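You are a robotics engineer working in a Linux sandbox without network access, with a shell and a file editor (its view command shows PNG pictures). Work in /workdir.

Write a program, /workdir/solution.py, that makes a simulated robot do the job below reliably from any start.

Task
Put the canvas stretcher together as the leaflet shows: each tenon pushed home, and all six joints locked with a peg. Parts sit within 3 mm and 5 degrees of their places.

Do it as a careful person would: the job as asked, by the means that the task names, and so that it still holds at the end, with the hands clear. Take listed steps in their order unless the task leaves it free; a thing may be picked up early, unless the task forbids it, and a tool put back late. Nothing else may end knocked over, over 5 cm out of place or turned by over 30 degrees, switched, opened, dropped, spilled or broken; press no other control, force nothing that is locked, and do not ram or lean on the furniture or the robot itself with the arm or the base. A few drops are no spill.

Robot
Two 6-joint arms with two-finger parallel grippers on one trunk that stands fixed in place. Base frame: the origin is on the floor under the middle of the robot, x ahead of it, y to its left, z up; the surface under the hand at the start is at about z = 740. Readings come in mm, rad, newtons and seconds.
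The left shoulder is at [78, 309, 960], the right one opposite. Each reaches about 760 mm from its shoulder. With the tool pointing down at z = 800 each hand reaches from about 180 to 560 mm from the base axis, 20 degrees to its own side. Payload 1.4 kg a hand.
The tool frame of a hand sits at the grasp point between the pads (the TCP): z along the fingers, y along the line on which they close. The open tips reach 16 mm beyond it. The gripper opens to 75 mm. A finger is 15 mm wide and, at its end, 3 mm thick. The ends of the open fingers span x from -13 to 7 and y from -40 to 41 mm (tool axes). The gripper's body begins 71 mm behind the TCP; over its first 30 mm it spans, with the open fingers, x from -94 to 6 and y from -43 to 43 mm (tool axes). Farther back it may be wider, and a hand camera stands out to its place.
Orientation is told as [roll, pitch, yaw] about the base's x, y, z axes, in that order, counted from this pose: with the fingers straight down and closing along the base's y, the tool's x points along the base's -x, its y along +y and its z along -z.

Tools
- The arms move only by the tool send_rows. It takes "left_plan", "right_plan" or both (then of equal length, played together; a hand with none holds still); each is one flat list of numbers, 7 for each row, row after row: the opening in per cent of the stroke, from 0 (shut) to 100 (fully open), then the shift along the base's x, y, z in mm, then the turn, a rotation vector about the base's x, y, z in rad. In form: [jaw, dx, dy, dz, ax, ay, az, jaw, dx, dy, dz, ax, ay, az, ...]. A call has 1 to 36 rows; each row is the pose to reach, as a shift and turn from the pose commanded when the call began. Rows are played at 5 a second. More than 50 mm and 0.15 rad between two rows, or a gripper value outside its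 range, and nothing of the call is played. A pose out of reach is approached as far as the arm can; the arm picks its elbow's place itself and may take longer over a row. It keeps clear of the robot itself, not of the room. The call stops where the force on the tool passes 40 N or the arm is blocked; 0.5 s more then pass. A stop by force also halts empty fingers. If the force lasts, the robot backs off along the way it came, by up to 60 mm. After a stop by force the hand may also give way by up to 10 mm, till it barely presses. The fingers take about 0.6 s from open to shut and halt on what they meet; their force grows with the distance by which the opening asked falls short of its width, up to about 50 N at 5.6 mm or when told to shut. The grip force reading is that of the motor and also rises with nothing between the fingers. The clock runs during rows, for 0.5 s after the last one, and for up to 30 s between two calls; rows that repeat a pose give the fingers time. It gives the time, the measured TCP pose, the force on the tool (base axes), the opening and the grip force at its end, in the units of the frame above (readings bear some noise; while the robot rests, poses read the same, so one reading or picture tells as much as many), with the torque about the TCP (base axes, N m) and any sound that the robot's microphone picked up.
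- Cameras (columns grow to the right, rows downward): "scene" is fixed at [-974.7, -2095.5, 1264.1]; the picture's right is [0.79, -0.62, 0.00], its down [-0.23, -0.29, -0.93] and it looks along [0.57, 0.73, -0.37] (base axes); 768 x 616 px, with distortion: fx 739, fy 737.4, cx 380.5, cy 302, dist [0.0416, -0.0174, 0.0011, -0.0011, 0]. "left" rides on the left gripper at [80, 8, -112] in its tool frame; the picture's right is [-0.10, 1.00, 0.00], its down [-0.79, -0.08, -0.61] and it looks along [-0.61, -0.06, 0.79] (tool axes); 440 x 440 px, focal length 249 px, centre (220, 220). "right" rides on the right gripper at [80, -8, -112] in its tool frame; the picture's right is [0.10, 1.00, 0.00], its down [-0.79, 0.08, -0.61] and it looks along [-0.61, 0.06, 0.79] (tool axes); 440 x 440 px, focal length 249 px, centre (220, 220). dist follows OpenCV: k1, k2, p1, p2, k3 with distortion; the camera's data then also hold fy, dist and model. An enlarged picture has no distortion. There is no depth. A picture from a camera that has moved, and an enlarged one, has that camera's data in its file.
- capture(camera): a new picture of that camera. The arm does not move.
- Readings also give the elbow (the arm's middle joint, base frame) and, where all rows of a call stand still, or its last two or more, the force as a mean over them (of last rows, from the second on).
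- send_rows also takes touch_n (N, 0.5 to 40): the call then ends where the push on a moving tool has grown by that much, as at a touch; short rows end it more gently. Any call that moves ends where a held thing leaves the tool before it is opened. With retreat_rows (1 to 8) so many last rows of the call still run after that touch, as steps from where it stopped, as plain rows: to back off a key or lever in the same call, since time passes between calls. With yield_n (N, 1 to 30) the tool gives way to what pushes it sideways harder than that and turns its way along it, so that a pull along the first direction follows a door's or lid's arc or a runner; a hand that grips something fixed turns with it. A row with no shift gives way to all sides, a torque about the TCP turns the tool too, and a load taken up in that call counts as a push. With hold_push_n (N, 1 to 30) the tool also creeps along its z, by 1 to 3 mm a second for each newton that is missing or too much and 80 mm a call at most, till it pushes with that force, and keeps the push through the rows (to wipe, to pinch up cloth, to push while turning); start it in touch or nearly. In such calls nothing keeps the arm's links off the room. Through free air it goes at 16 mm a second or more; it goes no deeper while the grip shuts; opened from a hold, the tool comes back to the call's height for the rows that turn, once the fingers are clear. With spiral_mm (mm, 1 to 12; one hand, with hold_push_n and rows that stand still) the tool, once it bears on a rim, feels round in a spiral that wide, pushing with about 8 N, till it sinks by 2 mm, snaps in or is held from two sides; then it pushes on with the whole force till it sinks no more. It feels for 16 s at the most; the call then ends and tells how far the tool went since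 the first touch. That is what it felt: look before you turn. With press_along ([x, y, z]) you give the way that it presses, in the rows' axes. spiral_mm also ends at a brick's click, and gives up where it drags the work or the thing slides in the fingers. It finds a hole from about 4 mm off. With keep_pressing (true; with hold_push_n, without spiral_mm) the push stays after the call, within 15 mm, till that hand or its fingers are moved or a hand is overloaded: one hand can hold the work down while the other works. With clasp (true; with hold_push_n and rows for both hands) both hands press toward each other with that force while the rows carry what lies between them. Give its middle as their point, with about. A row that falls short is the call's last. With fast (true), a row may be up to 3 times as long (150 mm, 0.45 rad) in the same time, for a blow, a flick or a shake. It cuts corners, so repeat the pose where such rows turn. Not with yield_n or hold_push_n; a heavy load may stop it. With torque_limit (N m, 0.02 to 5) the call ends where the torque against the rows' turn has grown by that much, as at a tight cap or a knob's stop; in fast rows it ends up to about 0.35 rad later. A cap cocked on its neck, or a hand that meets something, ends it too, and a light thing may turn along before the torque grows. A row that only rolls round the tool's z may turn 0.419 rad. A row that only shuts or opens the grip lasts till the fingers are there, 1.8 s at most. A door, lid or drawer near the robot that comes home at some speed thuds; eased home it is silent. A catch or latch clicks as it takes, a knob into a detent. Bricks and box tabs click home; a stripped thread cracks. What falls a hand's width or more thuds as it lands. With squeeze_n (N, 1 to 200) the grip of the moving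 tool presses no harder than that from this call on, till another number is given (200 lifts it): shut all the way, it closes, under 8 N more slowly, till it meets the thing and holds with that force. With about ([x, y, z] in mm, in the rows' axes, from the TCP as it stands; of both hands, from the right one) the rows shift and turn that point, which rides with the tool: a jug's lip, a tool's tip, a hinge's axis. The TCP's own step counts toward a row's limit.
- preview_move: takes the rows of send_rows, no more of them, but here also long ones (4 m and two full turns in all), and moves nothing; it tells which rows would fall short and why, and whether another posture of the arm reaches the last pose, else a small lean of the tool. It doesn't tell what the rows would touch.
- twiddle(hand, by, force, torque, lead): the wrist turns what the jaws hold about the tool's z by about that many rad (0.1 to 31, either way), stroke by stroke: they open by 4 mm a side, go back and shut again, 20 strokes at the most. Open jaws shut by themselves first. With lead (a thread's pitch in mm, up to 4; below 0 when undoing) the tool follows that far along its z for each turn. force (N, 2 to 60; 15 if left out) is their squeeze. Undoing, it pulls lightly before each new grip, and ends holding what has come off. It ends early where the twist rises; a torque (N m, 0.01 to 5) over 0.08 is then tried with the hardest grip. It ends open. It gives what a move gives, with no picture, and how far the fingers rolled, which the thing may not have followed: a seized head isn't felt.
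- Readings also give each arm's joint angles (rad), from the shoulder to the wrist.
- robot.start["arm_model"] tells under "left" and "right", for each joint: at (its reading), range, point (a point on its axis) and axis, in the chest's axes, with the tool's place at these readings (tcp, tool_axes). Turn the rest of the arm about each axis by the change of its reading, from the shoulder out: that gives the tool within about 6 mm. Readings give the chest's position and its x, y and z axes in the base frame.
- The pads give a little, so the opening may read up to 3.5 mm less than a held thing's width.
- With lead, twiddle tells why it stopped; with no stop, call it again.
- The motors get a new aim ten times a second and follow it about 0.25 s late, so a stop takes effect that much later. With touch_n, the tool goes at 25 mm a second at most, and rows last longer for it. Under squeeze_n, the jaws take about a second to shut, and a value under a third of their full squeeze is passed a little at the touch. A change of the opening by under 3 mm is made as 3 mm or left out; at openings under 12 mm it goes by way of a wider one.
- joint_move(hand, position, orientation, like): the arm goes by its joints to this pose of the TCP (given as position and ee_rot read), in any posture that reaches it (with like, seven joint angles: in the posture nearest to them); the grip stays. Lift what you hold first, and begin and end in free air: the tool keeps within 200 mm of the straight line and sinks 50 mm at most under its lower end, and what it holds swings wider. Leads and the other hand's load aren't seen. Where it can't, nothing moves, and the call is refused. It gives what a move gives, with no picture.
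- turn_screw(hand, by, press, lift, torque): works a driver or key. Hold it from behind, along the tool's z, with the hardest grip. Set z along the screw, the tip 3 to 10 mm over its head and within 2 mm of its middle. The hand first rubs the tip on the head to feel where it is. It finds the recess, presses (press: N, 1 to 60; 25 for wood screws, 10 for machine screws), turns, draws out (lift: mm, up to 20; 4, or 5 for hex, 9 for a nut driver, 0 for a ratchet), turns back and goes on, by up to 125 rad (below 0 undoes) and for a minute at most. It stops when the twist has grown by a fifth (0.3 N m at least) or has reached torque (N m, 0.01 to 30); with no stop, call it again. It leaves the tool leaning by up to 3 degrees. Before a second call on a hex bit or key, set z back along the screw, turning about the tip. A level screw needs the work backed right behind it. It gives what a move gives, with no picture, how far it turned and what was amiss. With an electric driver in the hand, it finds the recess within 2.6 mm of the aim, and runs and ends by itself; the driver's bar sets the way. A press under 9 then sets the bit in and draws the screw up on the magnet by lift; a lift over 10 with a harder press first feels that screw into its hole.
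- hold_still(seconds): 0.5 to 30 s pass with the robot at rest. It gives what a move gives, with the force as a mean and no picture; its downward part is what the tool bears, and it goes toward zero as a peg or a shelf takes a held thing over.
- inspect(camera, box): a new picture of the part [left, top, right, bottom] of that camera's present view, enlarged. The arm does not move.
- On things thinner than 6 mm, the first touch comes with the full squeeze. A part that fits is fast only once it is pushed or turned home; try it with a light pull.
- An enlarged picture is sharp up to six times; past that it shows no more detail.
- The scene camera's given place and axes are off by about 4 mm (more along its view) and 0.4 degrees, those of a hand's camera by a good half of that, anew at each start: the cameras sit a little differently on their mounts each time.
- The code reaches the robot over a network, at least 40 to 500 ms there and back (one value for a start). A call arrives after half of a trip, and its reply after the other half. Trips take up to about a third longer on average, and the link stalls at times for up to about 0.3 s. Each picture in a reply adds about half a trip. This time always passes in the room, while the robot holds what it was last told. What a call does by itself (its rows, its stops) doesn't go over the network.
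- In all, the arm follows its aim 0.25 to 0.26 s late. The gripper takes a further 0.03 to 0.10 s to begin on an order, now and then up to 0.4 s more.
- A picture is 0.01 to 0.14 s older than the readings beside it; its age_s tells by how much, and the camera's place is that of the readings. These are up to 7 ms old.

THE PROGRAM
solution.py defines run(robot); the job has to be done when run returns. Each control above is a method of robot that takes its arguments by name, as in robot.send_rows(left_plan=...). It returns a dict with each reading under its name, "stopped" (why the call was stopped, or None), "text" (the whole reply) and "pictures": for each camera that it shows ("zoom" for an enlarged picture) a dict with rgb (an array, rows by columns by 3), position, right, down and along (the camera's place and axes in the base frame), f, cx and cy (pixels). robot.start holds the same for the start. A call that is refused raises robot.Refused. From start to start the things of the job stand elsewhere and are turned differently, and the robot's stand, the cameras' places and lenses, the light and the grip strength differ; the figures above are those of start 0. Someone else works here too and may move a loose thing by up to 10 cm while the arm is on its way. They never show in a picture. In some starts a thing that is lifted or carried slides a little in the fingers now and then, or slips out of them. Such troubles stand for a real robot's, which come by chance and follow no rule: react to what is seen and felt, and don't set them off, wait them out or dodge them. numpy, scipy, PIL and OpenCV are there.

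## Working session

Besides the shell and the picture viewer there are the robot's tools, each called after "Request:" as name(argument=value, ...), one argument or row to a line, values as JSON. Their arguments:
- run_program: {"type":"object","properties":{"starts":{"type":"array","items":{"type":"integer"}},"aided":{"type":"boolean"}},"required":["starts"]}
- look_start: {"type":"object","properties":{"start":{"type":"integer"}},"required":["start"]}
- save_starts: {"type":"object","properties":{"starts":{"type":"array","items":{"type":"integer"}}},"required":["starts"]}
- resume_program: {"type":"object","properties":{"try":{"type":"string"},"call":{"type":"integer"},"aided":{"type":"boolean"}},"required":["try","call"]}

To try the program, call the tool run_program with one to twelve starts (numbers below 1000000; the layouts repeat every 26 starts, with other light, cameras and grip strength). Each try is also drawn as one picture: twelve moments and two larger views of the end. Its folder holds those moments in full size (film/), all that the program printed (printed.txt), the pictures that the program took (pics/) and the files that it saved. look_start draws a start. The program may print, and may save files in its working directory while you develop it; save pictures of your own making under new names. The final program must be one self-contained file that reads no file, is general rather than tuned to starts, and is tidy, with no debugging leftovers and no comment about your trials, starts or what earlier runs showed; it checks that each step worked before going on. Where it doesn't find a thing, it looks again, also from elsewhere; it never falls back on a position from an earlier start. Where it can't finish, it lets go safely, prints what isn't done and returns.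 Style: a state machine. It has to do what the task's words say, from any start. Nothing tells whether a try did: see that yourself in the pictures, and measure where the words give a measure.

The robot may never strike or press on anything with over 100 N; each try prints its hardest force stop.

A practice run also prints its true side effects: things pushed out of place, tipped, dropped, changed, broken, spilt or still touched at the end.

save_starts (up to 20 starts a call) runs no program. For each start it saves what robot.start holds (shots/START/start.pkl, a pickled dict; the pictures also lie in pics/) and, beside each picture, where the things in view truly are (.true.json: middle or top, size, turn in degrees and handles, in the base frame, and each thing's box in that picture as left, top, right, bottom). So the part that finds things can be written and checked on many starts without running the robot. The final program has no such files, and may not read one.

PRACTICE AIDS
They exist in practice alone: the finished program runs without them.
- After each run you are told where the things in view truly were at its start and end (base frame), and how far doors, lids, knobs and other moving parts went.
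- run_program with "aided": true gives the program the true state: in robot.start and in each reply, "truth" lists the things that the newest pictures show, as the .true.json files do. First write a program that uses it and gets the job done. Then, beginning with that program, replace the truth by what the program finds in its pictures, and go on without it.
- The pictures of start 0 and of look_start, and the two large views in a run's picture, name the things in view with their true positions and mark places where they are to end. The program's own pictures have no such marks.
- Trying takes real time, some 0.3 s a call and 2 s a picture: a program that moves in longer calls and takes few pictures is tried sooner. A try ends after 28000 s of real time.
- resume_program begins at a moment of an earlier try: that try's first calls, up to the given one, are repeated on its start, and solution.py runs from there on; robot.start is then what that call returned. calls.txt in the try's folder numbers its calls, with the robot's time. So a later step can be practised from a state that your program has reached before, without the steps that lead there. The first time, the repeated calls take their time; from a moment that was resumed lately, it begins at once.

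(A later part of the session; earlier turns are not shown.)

```bash
cd /workdir && awk '/== call 480 t 986 fit/{f=1} f' runs/047_start31007/log.txt | head -75 | cut -c1-190; cat dev/ed.py dev/ov.py
```

```text
== call 480 t 986 fit br5[575.6 -6.3 761.0 | -0.0 -0.0 -1.7] L2[431.4 -2.6 761.0 | -0.0 0.0 -91.9] 1
     take br5 right [-55.0 0.0 10.5 | 180.0 28.0 180.0]
  211 R take<join<fit br5:99/0.99(20/1.0)
  212 R take bd0:9/0.57(9/0.6) br5:98/0.99(22/1.0)
  213 R take bd0:8/0.62(8/0.6) br5:82/0.99(23/1.0)
  214 R take<join<fit bd0:8/0.62(8/0.6) br5:56/1.00(22/1.0)
     gap 27.6 in hand [-54.7 -1.0 12.9 | -179.9 28.1 -179.6]
  215 L holding_down<__enter__<join<fit L2:74/1.00(14/1.0)
  216 L holding_down<__enter__ L2:78/1.00(17/1.0)
  217 L watch<join<fit L2:69/1.00(17/1.0) br5:64/0.98(10/0.9) rel [-1.2 144.0 0.1 | -0.1 -0.1 89.8] F [ 0.9 -1.  15.6]
  218 R watch<join<fit bd0:8/0.68(8/0.7) L2:95/0.93(30/1.0) br5:56/0.99(23/1.0) rel [-0.9 144.3 -0.1 | -0.1 -0.1 89.7] F [ 0.2 -0.6 -0.1]
  219 L watch<join L2:69/1.00(17/1.0) br5:67/0.99(9/1.0) rel [-0.1 138.3 0.1 | 0.0 0.1 90.0] F [-0.2 -0.1 16.9]
  220 R watch<join bd0:8/0.69(8/0.7) L2:92/0.99(29/1.0) br5:54/0.99(21/1.0) rel [0.2 138.3 0.0 | 0.0 0.1 90.2] F [ 0.  -0.8  0.3]
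  221 L watch<slide<join<fit L2:63/0.99(17/1.0) br5:66/0.95(7/1.0) rel [-2.3 130.1 0.6 | 0.5 -0.2 90.0] F [-0.9  0.  16. ]
  222 R watch<slide<join<fit bd0:8/0.57(8/0.6) L2:111/1.00(25/1.0) br5:45/1.00(19/1.0) rel [-1.2 130.8 -0.0 | 0.4 -0.2 90.4] F [7.7 3.9 0.5]
  223 L watch<join L2:64/0.98(17/1.0) br5:60/0.97(6/0.9) rel [0.2 134.6 -0.9 | -0.1 0.1 90.2] F [-0.9 -0.1 16.5]
  224 R watch<join bd0:8/0.54(8/0.5) L2:92/1.00(27/1.0) br5:48/1.00(19/1.0) rel [-1.6 133.8 -0.5 | -0.1 0.0 90.2] F [-1.6 -0.9  0.5]
  225 L watch<join L2:64/0.99(17/1.0) br5:62/0.98(8/0.9) rel [0.9 136.8 -0.7 | 0.0 0.2 90.4] F [-0.7 -0.2 16.6]
  226 R watch<join bd0:8/0.53(8/0.5) L2:91/1.00(29/1.0) br5:51/1.00(19/1.0) rel [-0.4 136.5 -0.4 | 0.0 0.1 90.6] F [-6.5 -3.1  0.7]
  227 L watch<join L2:64/0.99(17/1.0) br5:62/0.99(9/0.9) rel [-0.7 136.6 -0.4 | 0.2 0.0 90.5] F [-0.9  0.7 14.5]
  228 R watch<join bd0:8/0.60(8/0.6) L2:91/1.00(29/1.0) br5:52/1.00(19/1.0) rel [-1.1 136.5 -0.3 | 0.2 -0.0 90.5] F [-2.9 -0.9  1.3]
        servo failed [ 1.43 -1.97 -0.33] [-0.24  0.04 -0.5 ] sag [ 2.8  -1.47 -0.98]
  229 L watch<slide<join<fit L2:62/0.99(17/1.0) s3:85/0.89(17/0.6) br5:65/0.96(6/1.0) rel [-0.8 125.1 0.7 | 0.5 -0.1 89.2] F [-0.2  1.  16.1]
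  230 R watch<slide<join<fit bd0:8/0.64(8/0.6) L2:135/0.96(24/1.0) br5:33/1.00(11/1.0) rel [1.2 126.2 -0.2 | 0.5 -0.1 89.4] F [ 6.   3.8 -0.2]
   SORTED OUT, lost: []
  231 L watch<slide<join<fit bd0:39/0.67(32/0.8) L2:59/0.93(17/1.0) s3:83/0.63(10/0.1) br5:58/0.90(0/0.0) rel [3.0 116.6 0.4 | 0.2 -0.5 88.1] F [ 0.5  0.  16.2]
  232 R watch<slide<join<fit bd0:9/0.57(9/0.6) L2:151/0.89(21/1.0) br5:20/1.00(1/1.0) rel [3.6 120.3 0.0 | 0.1 -0.0 88.1] F [5.2 2.  0.6]
  233 L watch<slide<join<fit bd0:35/0.74(27/0.9) L2:54/0.99(17/1.0) s3:80/0.64(7/0.1) br5:53/0.92(0/0.0) p6:8/0.46(3/0.8) rel [2.7 116.8 0.3 | 0.5 -0.7 88.9] F [-0.9 -0.5 16.5]
  234 R watch<slide<join<fit bd0:20/0.78(20/0.8) L2:147/0.87(20/1.0) br5:18/0.49(1/1.0) rel [3.1 118.8 0.1 | 0.4 -0.2 88.7] F [ 2.7 -2.2  0. ]
  235 L watch<slide<join<fit bd0:39/0.69(29/0.8) L2:52/0.98(17/1.0) s3:78/0.67(6/0.3) br5:49/0.98(0/0.0) p8:10/0.47(5/0.5) rel [3.5 114.3 0.6 | 0.5 -0.6 88.3] F [-0.9  0.2 16.5]
  236 R watch<slide<join<fit bd0:8/0.35(8/0.4) L2:143/0.83(20/1.0) br5:19/0.73(0/0.6) rel [3.3 116.4 0.1 | 0.4 -0.4 88.9] F [ 6.5  1.3 -0.8]
  237 L watch<slide<join<fit bd0:41/0.75(29/0.8) L2:51/0.98(17/1.0) s3:72/0.66(0/0.0) br5:44/0.95(0/0.0) p8:12/0.36(5/0.6) rel [3.8 111.6 0.4 | 0.3 -0.9 88.8] F [-0.2 -0.1 16.4]
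  238 R watch<slide<join<fit bd0:10/0.33(10/0.3) L2:153/0.80(19/1.0) br5:18/0.40(0/0.2) rel [3.2 113.5 0.1 | 0.2 -0.6 89.3] F [ 7.3 -0.2  1. ]
== call 536 t 1100 check_seam L2[411.1 -0.1 761.0 | -0.0 0.0 -99.8] 1
  239 R measure_seam<_m<check_seam L2:181/0.87(27/1.0) br5:57/0.97(6/1.0) rel [4.2 121.4 -0.0 | -0.0 0.0 87.6] F [-3.5 -2.8  0.6]
  240 R measure_seam<_m<check_seam L2:104/0.91(30/1.0) br5:83/0.99(16/1.0) rel [4.3 121.4 -0.0 | -0.0 0.0 87.6] F [-3.5 -2.8  0.6]
     seam 1.9 believed 21.4
== call 540 t 1108 choose L1[627.7 -47.5 761.0 | -0.0 0.0 76.5] gaps 0.1 0.4 -0.3 pegs -0.0 0.0 0.0 L2[410.8 -0.6 761.0 | 0.0 0.0 -100.0] gaps - 21.4 13.8 pegs - - -
Setback: min() iterable argument is empty
== call 540 t 1108 recover
== call 540 t 1108 choose L1[627.7 -47.5 761.0 | -0.0 0.0 76.5] gaps 0.0 0.0 0.0 pegs 0.0 0.0 0.0 L2[410.8 -0.6 761.0 | 0.0 0.0 -100.0] gaps - 21.9 14.0 pegs - - -
Setback: min() iterable argument is empty
== call 540 t 1108 recover
== call 540 t 1108 choose L1[627.7 -47.5 761.0 | -0.0 0.0 76.5] gaps 0.0 0.0 0.0 pegs 0.0 0.0 0.0 L2[410.8 -0.6 761.0 | 0.0 0.0 -100.0] gaps - 21.9 14.0 pegs - - -
Setback: min() iterable argument is empty
== call 540 t 1108 recover
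== call 540 t 1108 choose L1[627.7 -47.5 761.0 | -0.0 0.0 76.5] gaps 0.0 0.0 0.0 pegs 0.0 0.0 0.0 L2[410.8 -0.6 761.0 | 0.0 0.0 -100.0] gaps - 21.9 14.0 pegs - - -
Setback: min() iterable argument is empty
== call 540 t 1108 recover
== call 540 t 1108 choose L1[627.7 -47.5 761.0 | -0.0 0.0 76.5] gaps 0.0 0.0 0.0 pegs 0.0 0.0 0.0 L2[410.8 -0.6 761.0 | 0.0 0.0 -100.0] gaps - 21.9 14.0 pegs - - -
Setback: min() iterable argument is empty
== call 540 t 1108 recover
== call 540 t 1108 choose L1[627.7 -47.5 761.0 | -0.0 0.0 76.5] gaps 0.0 0.0 0.0 pegs 0.0 0.0 0.0 L2[410.8 -0.6 761.0 | 0.0 0.0 -100.0] gaps - 21.9 14.0 pegs - - -
Setback: min() iterable argument is empty
== call 540 t 1108 recover
== call 540 t 1108 choose L1[627.7 -47.5 761.0 | -0.0 0.0 76.5] gaps 0.0 0.0 0.0 pegs 0.0 0.0 0.0 L2[410.8 -0.6 761.0 | 0.0 0.0 -100.0] gaps - 21.9 14.0 pegs - - -
Setback: min() iterable argument is empty
== call 540 t 1108 recover
== call 540 t 1108 choose L1[627.7 -47.5 761.0 | -0.0 0.0 76.5] gaps 0.0 0.0 0.0 pegs 0.0 0.0 0.0 L2[410.8 -0.6 761.0 | 0.0 0.0 -100.0] gaps - 21.9 14.0 pegs - - -
Setback: min() iterable argument is empty
== call 540 t 1108 recover
== call 540 t 1108 choose L1[627.7 -47.5 761.0 | -0.0 0.0 76.5] gaps 0.0 0.0 0.0 pegs 0.0 0.0 0.0 L2[410.8 -0.6 761.0 | 0.0 0.0 -100.0] gaps - 21.9 14.0 pegs - - -
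Setback: min() iterable argument is empty
== call 540 t 1108 recover
== call 540 t 1108 choose L1[627.7 -47.5 761.0 | -0.0 0.0 76.5] gaps 0.0 0.0 0.0 pegs 0.0 0.0 0.0 L2[410.8 -0.6 761.0 | 0.0 0.0 -100.0] gaps - 21.9 14.0 pegs - - -
Setback: min() iterable argument is empty
== call 540 t 1108 finish
== call 540 t 1108 recover
Not done: 3 joints have no peg pressed home, and 3 of them are not known to be closed.
def sub(f,*pairs):
    f='/workdir/dev/'+f; s=open(f).read()
    for a,b in pairs:
        if isinstance(a,tuple):
            i=s.index(a[0]); j=s.index(a[1],i) if a[1] else len(s); s=s[:i]+b+s[j:]
        else:
            assert s.count(a)==1,(f,a,s.count(a)); s=s.replace(a,b)
    open(f,'w').write(s)
import sys,cv2,numpy as np
d=sys.argv[1]; cols=int(sys.argv[2]); sc=float(sys.argv[3]); ims=[]
for n in sys.argv[4:]:
    im=cv2.imread(f'/workdir/runs/{d}/o{int(n):03d}.jpg'); top=im[:50].copy(); im=im[230:].copy(); im[:50,:400]=top[:,:400]
    cv2.putText(im,n,(800,40),0,1,(0,255,255),2); ims.append(cv2.resize(im,None,fx=sc,fy=sc,interpolation=cv2.INTER_AREA))
while len(ims)%cols: ims.append(ims[0]*0)
cv2.imwrite('/tmp/m.png',np.vstack([np.hstack(ims[i:i+cols]) for i in range(0,len(ims),cols)]))
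```

```bash
cd /workdir && cat dev/p3_world.py
```

```text
# ---------------------------------------------------------------- what is believed about the parts and the arms

class Part:
    """A thing on the bench; T is its pose in the base frame, or in the tool frame of the hand that holds it."""

    def __init__(self, kind, block):
        self.kind, self.shape, self.block = kind, SHAPES[kind], block
        self.T, self.holder, self.lost = np.eye(4), None, True

    @property
    def pose(self):
        return self.T if self.holder is None else self.holder.pose @ self.T

    @property
    def place(self):
        return self.pose[:3, 3]

    @property
    def seen(self):
        return self.place.any()

    @property
    def level(self):
        """Its pose if it lay flat on the board."""
        return flat(*self.place[:2], self.shape.height, yaw_of(self.pose))

    @property
    def standing(self):
        return self.pose[2, 0] > 0.9

    def hole(self, index):
        return apply(self.pose, self.shape.holes[index])

    def span(self, tool):
        """How wide it is between the fingers of a tool at that pose."""
        return self.shape.size[0 if abs(tool[:3, 1] @ self.pose[:3, 0]) > 0.7 else 1]

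    def opening(self, tool):
        return self.span(tool) + self.shape.slack


def spread(shift, angle, height=0.0, lean=0.0):
    """Variances of a step: mm sideways, degrees about the vertical, mm in height, degrees about the level axes."""
    return np.diag(np.r_[shift, shift, height, np.radians([lean, lean, angle])] ** 2)


class World:
    """One Kalman filter over the parts' poses and the arms' errors, fed by the edges in pictures."""

    def __init__(self):
        self.parts, self.arms = [], []
        self.cov = np.zeros((0, 0))
        self.edges = self.good = None           # of the last picture, and which of them are where they should be

    def new_block(self, cov):
        n = len(self.cov)
        self.cov = np.pad(self.cov, (0, len(cov)))
        self.cov[n:, n:] = cov
        return slice(n, n + len(cov))

    def add(self, kind):
        self.parts.append(Part(kind, self.new_block(np.zeros((6, 6)))))
        return self.parts[-1]

    def motion(self, thing):
        """Maps a change of the state to the step of a part or an arm, at its origin and in base axes."""
        G = np.zeros((6, len(self.cov)))
        if not isinstance(thing, Part):
            G[:, thing.block] = np.hstack([thing.jacobian, np.eye(6)])
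        elif thing.holder is None:
            G[:, thing.block] = np.eye(6)
        else:
            G = lever(thing.place - thing.holder.place) @ self.motion(thing.holder)
            G[:, thing.block] = both_axes(thing.holder.pose[:3, :3])
        return G

    def remap(self, block, rows):
        F = np.eye(len(self.cov))
        F[block] = rows
        self.cov = F @ self.cov @ F.T

    def loosen(self, parts, cov, about=None):
        """The parts may have moved together by a step with this covariance (base axes)."""
        about = parts[0].place if about is None else about
        G = np.zeros((len(self.cov), 6))
        for part in parts:
            axes = np.eye(3) if part.holder is None else part.holder.pose[:3, :3].T
            G[part.block] = both_axes(axes) @ lever(part.place - about)
        self.cov = self.cov + G @ cov @ G.T

    def set_holder(self, part, arm):
        T, G = part.pose, self.motion(part)
        if arm is not None:
            G = both_axes(arm.pose[:3, :3].T) @ (G - lever(part.place - arm.place) @ self.motion(arm))
            T = inverse(arm.pose) @ T
        self.remap(part.block, G)
        part.T, part.holder = T, arm

    def lay_flat(self, parts):
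        change = parts[0].level @ inverse(parts[0].pose)
        for part in parts:
            self.set_holder(part, None)
            part.T = change @ part.T
            if part.kind != "peg":
                part.T = part.level
            self.remap(part.block, np.diag([1.0, 1, 0, 0, 0, 1]) @ self.motion(part))

    def put(self, parts, T, cov):
        """Starts afresh with parts that lie together, the first of them at T."""
        change = T @ inverse(parts[0].pose)
        for part in parts:
            part.T, part.holder, part.lost = change @ part.pose, None, False
            self.remap(part.block, 0)
        self.loosen(parts, cov)

    def attach(self, part, base, T):
        """The part sits at T in the frame of the base, and is as well known as that."""
        part.T, part.holder, part.lost = base.pose @ T, None, base.lost
        self.remap(part.block, lever(part.place - base.place) @ self.motion(base))
        self.set_holder(part, base.holder)

    def pin(self, peg, part, hole, height=0.0):
        self.attach(peg, part, flat(*part.shape.holes[hole] + UP * height) @ UPRIGHT)

    def against(self, a, b):
        """Maps a change of the state to the step of a against b, at the origin of a."""
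        return self.motion(a) - lever(a.place - b.place) @ self.motion(b)

    def snapshot(self):
        return ([(part.T, part.holder, part.lost) for part in self.parts], [arm.error for arm in self.arms],
                self.cov, self.edges, self.good)

    def restore(self, snapshot, change=None):
        parts, errors, self.cov, self.edges, self.good = snapshot
        change = np.zeros(len(self.cov)) if change is None else change
        for part, (T, holder, lost) in zip(self.parts, parts):
            part.T, part.holder, part.lost = nudged(T, change[part.block]), holder, lost
        for arm, error in zip(self.arms, errors):
            arm.set_error(error + change[arm.block])

    def items(self, arm):
        """The parts in the camera's frame; lost ones are put out of its sight."""
        into_camera = inverse(arm.camera)
        return [(part.shape, flat(z=-1e4) if part.lost else into_camera @ part.pose) for part in self.parts]

    def equations(self, arm, picture, edges):
        """For each part in view: which edges are its own, how far they miss, how that depends on its step, depth."""
        camera = arm.camera
        for index in np.unique(edges.owner):
            part, own = self.parts[index], edges.owner == index
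            points, normal = apply(part.pose, edges.points[own]), edges.normal[own]
            seen = apply(inverse(camera), points)
            miss = ((edges.pixels[own] - picture.project(seen)) * normal).sum(1)
            pull = np.c_[normal, -(normal * seen[:, :2]).sum(1) / seen[:, 2]] * picture.f / seen[:, 2:] @ camera[:3, :3].T
            yield part, own, miss, np.c_[pull, np.cross(points - part.place, pull)], seen[:, 2]

    def fit(self, arm, picture, ignored=(), guess=0.0):
        """Fits the state to a picture, from as far off as the edges may be down to the finest."""
        used = [part not in ignored for part in self.parts]
        prior, n, finest = self.snapshot(), len(self.cov), 2.5 * picture.zoom ** 0.7
        reach, change, cov = 3 * finest, np.zeros(n) + guess, self.cov
        self.restore(prior, change)
        for part, _, _, J, _ in self.equations(arm, picture, Edges(picture, self.items(arm), finest, used)):
            G = J @ self.against(part, arm)
            reach = max(reach, min(3 * np.sqrt(np.percentile((G @ self.cov * G).sum(1), 80)), 36 * picture.zoom ** 0.5))
        for reach in np.geomspace(reach, finest, int(np.log(reach / finest) / 0.55) + 2):
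            edges = Edges(picture, self.items(arm), reach, used)
            trust = edges.weight * edges.found * (edges.sort != PLAIN if reach > 8 else 1)
            for _ in range(3):
                H, b = np.zeros((n, n)), np.zeros(n)
                for part, own, miss, J, depth in self.equations(arm, picture, edges):
                    noise = np.maximum(0.3 * reach, 0.6 * picture.f / depth).clip(1.0)
                    weight = trust[own] / noise ** 2 / (1 + (miss / (0.7 * noise)) ** 2)
                    G = self.against(part, arm)
                    H += G.T @ (J.T @ (J * weight[:, None])) @ G
                    b += G.T @ (J.T @ (weight * miss))
                cov = np.linalg.solve(np.eye(n) + self.cov @ H, self.cov)
                change = cov @ (b + H @ change)
                self.restore(prior, change)
        self.cov = (cov + cov.T) / 2
        tolerance = 0.9 + 0.7 * picture.zoom
        self.edges = Edges(picture, self.items(arm), 2 * tolerance, [True] * len(self.parts))
        self.good = self.edges.found & (np.abs(self.edges.miss) < tolerance)

    def sight(self, parts, chosen=True):
        """How much of the parts' edges the last picture should show, and which share of that it does."""
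        weight = self.edges.weight * np.isin(self.edges.owner, [self.parts.index(part) for part in parts]) * chosen
        return weight.sum(), weight[self.good].sum() / max(weight.sum(), 1e-6)

    def contradicted(self, parts, least=12):
        """Whether the last picture, by at least that much of their edges, shows that parts are not where believed."""
        (shown, share), (ends, share_of_ends) = self.sight(parts), self.sight(parts, self.edges.across)
        return (shown > least and share < 0.55) or (ends > 0.6 * least + 3 and share_of_ends < 0.4)

    def confirmed(self, parts):
        (shown, share), (ends, share_of_ends) = self.sight(parts), self.sight(parts, self.edges.across)
        if parts[0].kind == "board":
            return shown > 40 and share > 0.6
        if parts[0].kind == "peg":
            return shown > 18 and share > 0.75 and not self.overlaps(parts)
        if shown < 25 or share < 0.8 or ends < 5 or share_of_ends < 0.7 or self.overlaps(parts):
            return False
        # a short stretch of a bar looks the same one hole farther on
        matched = self.edges.points[self.good & (self.edges.owner == self.parts.index(parts[0]))]
        return len(parts) > 1 or np.ptp(matched[:, 0]) > 0.6 * parts[0].shape.size[0]

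    def overlaps(self, parts):
        """Whether one of the parts, but for a tenon or a shank, would lie inside some other known part."""
        points = np.vstack([apply(part.pose, middle + np.linspace(-half, half, 20) * (1, side, 0))
                            for part in parts for _, middle, half in part.shape.blocks[:1] for side in (-1, 1)])
        return any(other.shape.holds(apply(inverse(other.pose), points), -3).any()
                   for other in self.parts if other not in parts and not other.lost)

    def find(self, arm, picture, parts, places, cov):
        """Tries parts that lie together at several places, and takes the one at which their edges show best."""
        first, before, best = parts[0], self.snapshot(), None
        for T in places:
            if first.lost:
                self.put(parts, T, cov)
                self.fit(arm, picture)
            else:
                G = self.against(first, arm)
                guess = self.cov @ G.T @ np.linalg.solve(G @ self.cov @ G.T + PLAY, step_between(first.pose, T))
                self.fit(arm, picture, [part for part in self.parts if part not in parts], guess)
            shown, share = self.sight(parts)
            score = shown * (share - 0.6) - 40 * abs(first.pose[2, 0] - T[2, 0])
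            if self.confirmed(parts) and (best is None or score > best[0]):
                best = score, self.snapshot()
            self.restore(before)
        if best is not None:
            self.restore(best[1])
        return best is not None

    def find_flat(self, arm, picture, parts):
        """Searches a picture for the board, or for parts that lie flat on it."""
        first, view = parts[0], TopView(picture, arm.camera, parts[0].shape.height, self.items(arm))
        square = np.array([(-1, -1, 0), (1, -1, 0), (1, 1, 0), (-1, 1, 0)])
        footprint = np.array([apply(inverse(first.pose) @ part.pose, middle + half * square)
                              for part in parts if part.kind != "peg" for _, middle, half in part.shape.blocks])
        if first.kind == "board":
            places, cov = view.best_places(view.grey(), footprint, range(-15, 16, 3)), spread(25, 4)
        else:
            yaws = range(0, 180 if len(parts) == 1 else 360, 6)
            places, cov = view.best_places(view.wood(), footprint, yaws), spread(8, 3)
        if first.kind == "long bar":            # its holes lie nearer to the side with the mortises
            places += [T @ flat(yaw=180) for T in places]
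        places = [shifted(T, UP * first.shape.height) for T in places]
        if first.lost and first.seen:
            places.append(first.level)
        return self.find(arm, picture, parts, places, cov)

    def peg_spots(self, arm, picture):
        """Places just over the bench toward which a picture shows what may be the head of a peg that is not known."""
        camera, rays = arm.camera, picture.rays(picture.red_spots())
        rays = rays[cast(self.items(arm), rays)[2] != PEG] @ camera[:3, :3].T
        spots = camera[:3, 3] + rays * (BAR_Z - camera[2, 3]) / np.minimum(rays[:, 2:], -1e-3)
        return [spot for spot in spots if 150 < spot[0] < 820 and abs(spot[1]) < 750][:3]

    def find_peg(self, arm, picture, peg, spot):
        """Tries a peg with its head in line with a spot: lying, standing on either end, or in a hole."""
        known = [part for part in self.parts if not part.lost]
        relief, ray = Relief(known), spot - arm.camera[:3, 3]
        stances = [(flat(yaw=yaw), HEAD) for yaw in range(0, 360, 45)] + [(inverse(UPRIGHT), 7), (UPRIGHT, SHANK + 7)]
        holes = [hole for part in known for hole in apply(part.pose, part.shape.holes)
                 if np.linalg.norm(np.cross(hole + 10 * UP - spot, ray)) < 18 * np.linalg.norm(ray)]
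        places = [flat(*hole + UP * height) @ UPRIGHT for hole, height in product(holes, (0, 6, 12))]
        for (T, height), floor in product(stances, (BENCH_TOP, BOARD_TOP, BAR_TOP)):
            head = spot + ray * (floor + height - spot[2]) / ray[2]
            if abs(relief.under(head) - floor) < 7:
                places.append(flat(*head) @ T @ flat(-7))
        return self.find(arm, picture, [peg], places, spread(4, 20, 1.5, 5))

    def find_fallen(self, parts, relief, views, doubt):
        """Searches several views for parts that lie on or against something, within some doubt of their last place.

        A swarm of poses, each resting on the relief, is drawn toward the edges that nothing else accounts for."""
        random, first = np.random.default_rng(doubt), parts[0]
        pieces = [(part.shape, inverse(first.pose) @ part.pose) for part in parts if part.kind != "peg"]
        points, runs, faces = (np.vstack(column) for column in zip(*(
            (apply(T, shape.points), shape.runs @ T[:3, :3].T, (shape.faces @ T[:3, :3].T).round())
            for shape, T in pieces)))
        inner = np.vstack([apply(T, shape.points * (1, share, 1)) for shape, T in pieces for share in (0, 0.5, 1)])
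        n = 40000
        swarm = np.c_[random.normal(first.place[:2], doubt, (n, 2)), np.zeros(n),
                      random.choice((0, 0, 0, 0, 30, -30, 45, -45, 90) if len(parts) == 1 else (0, 0, 5, -5), n),
                      random.choice((0, 0, 0, 4, -4, 8, -8, 12, -12), n), random.normal(yaw_of(first.pose), doubt / 3, n)]
        for blur in np.geomspace(3, 0.7, 9):
            chosen, feet = random.choice(len(points), 120), random.choice(inner, 200)
            turned = Rotation.from_euler("xyz", swarm[:, 3:], degrees=True).as_matrix().transpose(0, 2, 1)
            feet = feet @ turned + swarm[:, None, :3]
            swarm[:, 2] += (relief.under(feet) - feet[..., 2]).max(1).clip(0)
            score, edge, run = 0.0, points[chosen] @ turned + swarm[:, None, :3], runs[chosen] @ turned
            for view in views:
                eye = (view.camera[:3, 3] - swarm[:, None, :3]) @ turned.transpose(0, 2, 1)
                in_sight = ((eye - points[chosen]) * faces[chosen] > 0).any(-1)
                score = score + (view.support(edge, run, blur) * in_sight).mean(1) / len(views)
            best = swarm[np.argsort(-score)[:200]]
            swarm = random.normal(np.repeat(best, 30, 0), blur * np.array([1, 1, 1, 2.5, 0.7, 0.5]))
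        place, angles = np.split(np.median(best[:10], 0), 2)
        return pose(Rotation.from_euler("xyz", angles, degrees=True).as_matrix(), place), score.max()
```

```bash
cd /workdir && python3 dev/ov.py 047_start31007 3 0.6 219 221 222 229 230 231 237 238 239
```

```text
(no output)
```

View /tmp/m.png

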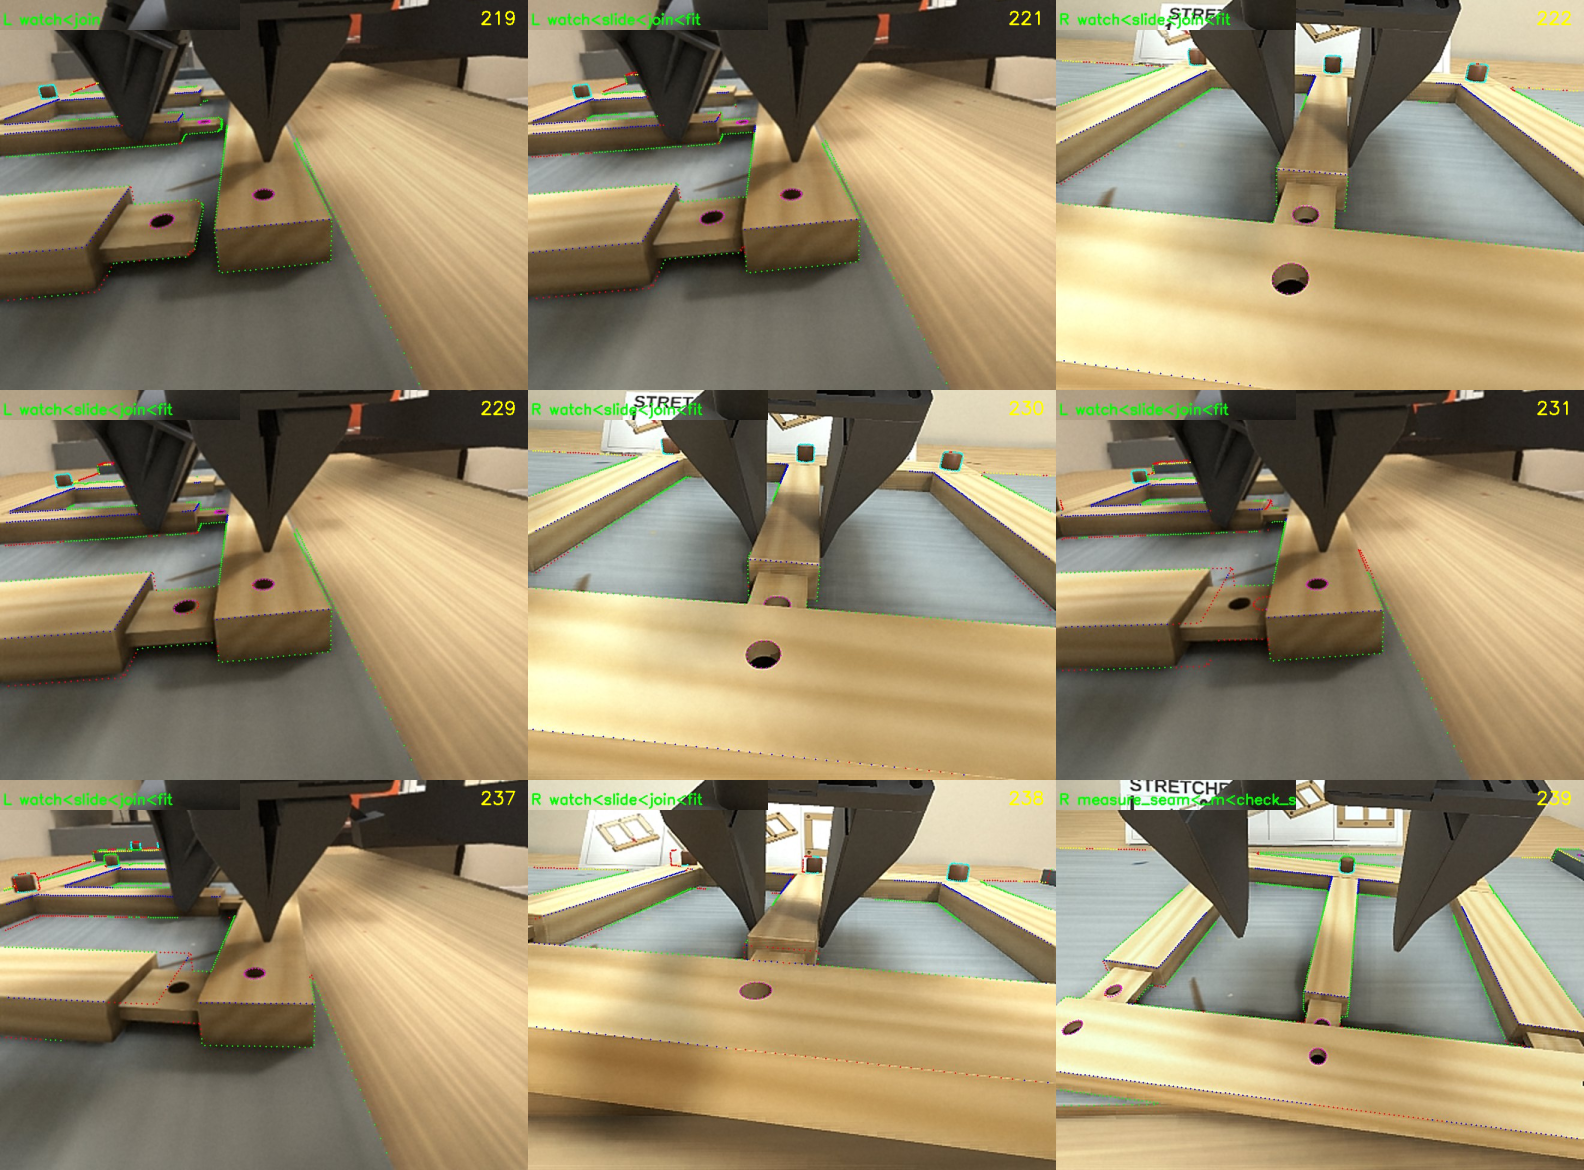

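```bash
cd /workdir && sed -n 1,110p dev/p2_vision.py; cat dev/p1_geom.py | sed -n 1,75p
```

```text
# ---------------------------------------------------------------- the kit

BENCH_TOP = 740.0
BOARD_TOP = BENCH_TOP + 12
BOARD_HALF = np.array([160.0, 430.0])
BAR_Z = BOARD_TOP + 9
BAR_TOP = BOARD_TOP + 18
MORTISES = (-130.0, 0.0, 130.0)     # along a long bar's x; they open toward its y
HOME = 100.0                        # from a long bar's middle line to the middle of a member that is pushed home
TENON = 32.0
SHANK = 17.0
HEAD = 7.9                          # radius
UPRIGHT = pose(turn((0, -np.pi / 2, 0)))        # a peg in a hole

BENCH, GREY, RACK, WOOD, PEG = range(5)         # what a ray can meet
WARM, BRIGHT, PLAIN, RED, HOLE = range(5)       # how an edge shows

Block = namedtuple("Block", "stuff middle half")


def ring(radius, z, n):
    angle = 2 * np.pi * np.arange(n) / n
    return np.c_[radius * np.cos(angle), radius * np.sin(angle), np.full(n, float(z))]


class Shape:
    """The blocks and holes of a thing, with points along their edges. A bar or a peg lies along its x."""

    slack = 18.0                                # the fingers that go to take it are that much wider open

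    def __init__(self, height, blocks, holes=(), bore=4.2, spacing=2.0):
        self.height = height                    # of its origin, where it lies on the board
        self.blocks = [Block(stuff, np.array(middle, float), np.array(half, float)) for stuff, middle, half in blocks]
        self.holes = np.array(holes, float).reshape(-1, 3)
        points, runs, faces = [], [], []        # faces: the outward signs of the faces that meet at a point
        for (_, middle, half), a in product(self.blocks, range(3)):
            n = max(2, round(2 * half[a] / spacing))
            for signs in product((-1.0, 1.0), repeat=2):
                faces.append(np.tile(np.insert(signs, a, 0), (n, 1)))
                points.append(middle + (faces[-1] + np.outer((2 * np.arange(n) + 1) / n - 1, np.eye(3)[a])) * half)
                runs.append(np.tile(np.eye(3)[a] * 2 * half[a] / n, (n, 1)))
        straight = sum(map(len, points))
        for middle in self.holes:
            faces.append(np.tile(UP, (20, 1)))
            points.append(middle + ring(bore, 0, 20))
            runs.append(np.cross(UP * np.pi / 10, ring(bore, 0, 20)))
        self.points, self.runs, self.faces = np.vstack(points), np.vstack(runs), np.vstack(faces)
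        self.on_hole = np.arange(len(self.points)) >= straight
        self.size = np.ptp(self.points, axis=0)

    def outline(self, picture, T):
        """Edge points, the stretch of edge that each stands for, and which lie on holes."""
        return self.points, self.runs, self.on_hole

    def holds(self, points, margin):
        return np.any([(np.abs(points - middle) < half + margin).all(-1) for _, middle, half in self.blocks], axis=0)


class PegShape(Shape):
    """A round head on a round shank; the origin lies under the head."""

    slack = 12.0
    HULLS = [apply(inverse(UPRIGHT), np.vstack(rings)) for rings in (
        (ring(HEAD, 0.5, 32), ring(HEAD, 12.3, 32), ring(6.8, 14.1, 32)),
        (ring(3.8, 0, 24), ring(3.8, 2.2 - SHANK, 24), ring(2.1, -SHANK, 24)))]

    def outline(self, picture, T):
        points, runs = [], []
        for hull in self.HULLS:
            corners = hull[cv2.convexHull(picture.project(apply(T, hull)).astype(np.float32), returnPoints=False).ravel()]
            for a, b in zip(corners, np.roll(corners, -1, 0)):
                n = max(1, int(np.linalg.norm(b - a) / 1.2))
                points += [a + (b - a) * (i + 0.5) / n for i in range(n)]
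                runs += [(b - a) / n] * n
        return np.array(points), np.array(runs), np.zeros(len(points), bool)


def member_shape(half_width, half_tenon):
    tenons = [(WOOD, (x, 0, 0), (14.9, half_tenon, 3)) for x in (-94.9, 94.9)]
    tips = [(WOOD, (x, 0, 0), (1, half_tenon - 1, 1.7)) for x in (-110.8, 110.8)]
    return Shape(BAR_Z, [(WOOD, (0, 0, 0), (80, half_width, 9))] + tenons + tips, [(-97.9, 0, 3), (97.9, 0, 3)], 4.55)


SHAPES = {
    "board": Shape(BOARD_TOP, [(GREY, (0, 0, -6), (*BOARD_HALF, 6)), (RACK, (0, -390, 9), (149, 18, 9))],
                   [(x, -390, 18) for x in range(-125, 126, 50)], spacing=3.5),
    "long bar": Shape(BAR_Z, [(WOOD, (0, 0, 0), (149.9, 20.05, 9))], [(x, 2, 9) for x in MORTISES]),
    "short bar": member_shape(20, 14),
    "brace": member_shape(14.1, 10),
    "peg": PegShape(BOARD_TOP + HEAD, [(PEG, (7, 0, 0), (7, HEAD, HEAD)), (PEG, (-8, 0, 0), (8, 3.8, 3.8))]),
}

# ---------------------------------------------------------------- pictures

MOUNTS = {"left": pose(turn(np.radians([-28.47, -31.33, 91.76])), (79.5, 7.9, -112.0)),
          "right": pose(turn(np.radians([-30.6, -27.7, 81.1])), (79.6, -7.8, -111.7))}
FINGER = np.array([(5.5, 1, 16), (-7, -0.5, 12), (-60, 0, -40), (0, 9, -7), (3, 26, -48), (6, 25, -70),
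                   (-60, 20, -70)], float)
HAND_BODY = np.array(list(product((-94, 6), (-50, 50), (-240, -68))), float)
CAMERA_BOX = np.array(list(product((-19, 19), (-19, 19), (-32, 2))), float)


def finger_hulls(gap):
    return [(FINGER + [0, gap / 2, 0]) * [1, sign, 1] for sign in (-1, 1)]


def unclipped(rgb):
    """Gives overexposed wood, whose red and green are cut off, its colour back."""
    rgb = rgb.astype(np.float32)
    green, blue = rgb[..., 1:2], rgb[..., 2:]
"""Puts a canvas stretcher together with two soft arms and their hand cameras.

Models of the board, the bars and the pegs are fitted to the edges in each picture; the same fit tells how far the arms
truly are from their readings. A state machine (Job) goes through the leaflet's steps. Lengths are in mm.
"""
from collections import Counter, namedtuple
from contextlib import contextmanager, suppress
from functools import lru_cache, partial
from itertools import combinations, product

import cv2
import numpy as np
from scipy.linalg import block_diag
from scipy.ndimage import gaussian_filter
from scipy.spatial import cKDTree
from scipy.spatial.transform import Rotation


class Setback(Exception):
    """A step did not work out."""


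# ---------------------------------------------------------------- poses

UP = np.array([0.0, 0.0, 1.0])
TOOL_DOWN = np.diag([-1.0, 1.0, -1.0])


def turn(vector):
    return cv2.Rodrigues(np.asarray(vector, float))[0]


def pose(rotation, place=(0, 0, 0)):
    T = np.eye(4)
    T[:3, :3], T[:3, 3] = rotation, place
    return T


def flat(x=0.0, y=0.0, z=0.0, yaw=0.0):
    """A level pose; yaw is in degrees."""
    return pose(turn(UP * np.radians(yaw)), (x, y, z))


def yaw_of(T):
    return np.degrees(np.arctan2(T[1, 0], T[0, 0]))


def inverse(T):
    return pose(T[:3, :3].T, -T[:3, :3].T @ T[:3, 3])


def apply(T, points):
    return np.asarray(points, float) @ T[:3, :3].T + T[:3, 3]


def nudged(T, step):
    """T shifted by step[:3] and turned about its own origin by step[3:], both in the outer axes."""
    return pose(turn(step[3:]) @ T[:3, :3], T[:3, 3] + step[:3])


def shifted(T, shift):
    return pose(T[:3, :3], T[:3, 3] + shift)


def step_between(a, b):
    return np.r_[b[:3, 3] - a[:3, 3], Rotation.from_matrix(b[:3, :3] @ a[:3, :3].T).as_rotvec()]


def distance(a, b, arm=100.0):
    """How far two poses are apart, a turn counting as the way of a point at that arm."""
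    step = step_between(a, b)
    return np.linalg.norm(step[:3]) + arm * np.linalg.norm(step[3:])


def line(a, b, pace=30.0):
```

```bash
cd /workdir && python3 - <<'E'
import cv2,numpy as np
ims=[]
for n in (219,221,229,231):
    im=cv2.imread(f'runs/047_start31007/o{n:03d}.jpg')
    ims.append(cv2.resize(im[480:720,100:580],None,fx=1.7,fy=1.7,interpolation=cv2.INTER_CUBIC))
cv2.imwrite('/tmp/m.png',np.vstack([np.hstack(ims[:2]),np.hstack(ims[2:])]))
E
```

```text
(no output)
```

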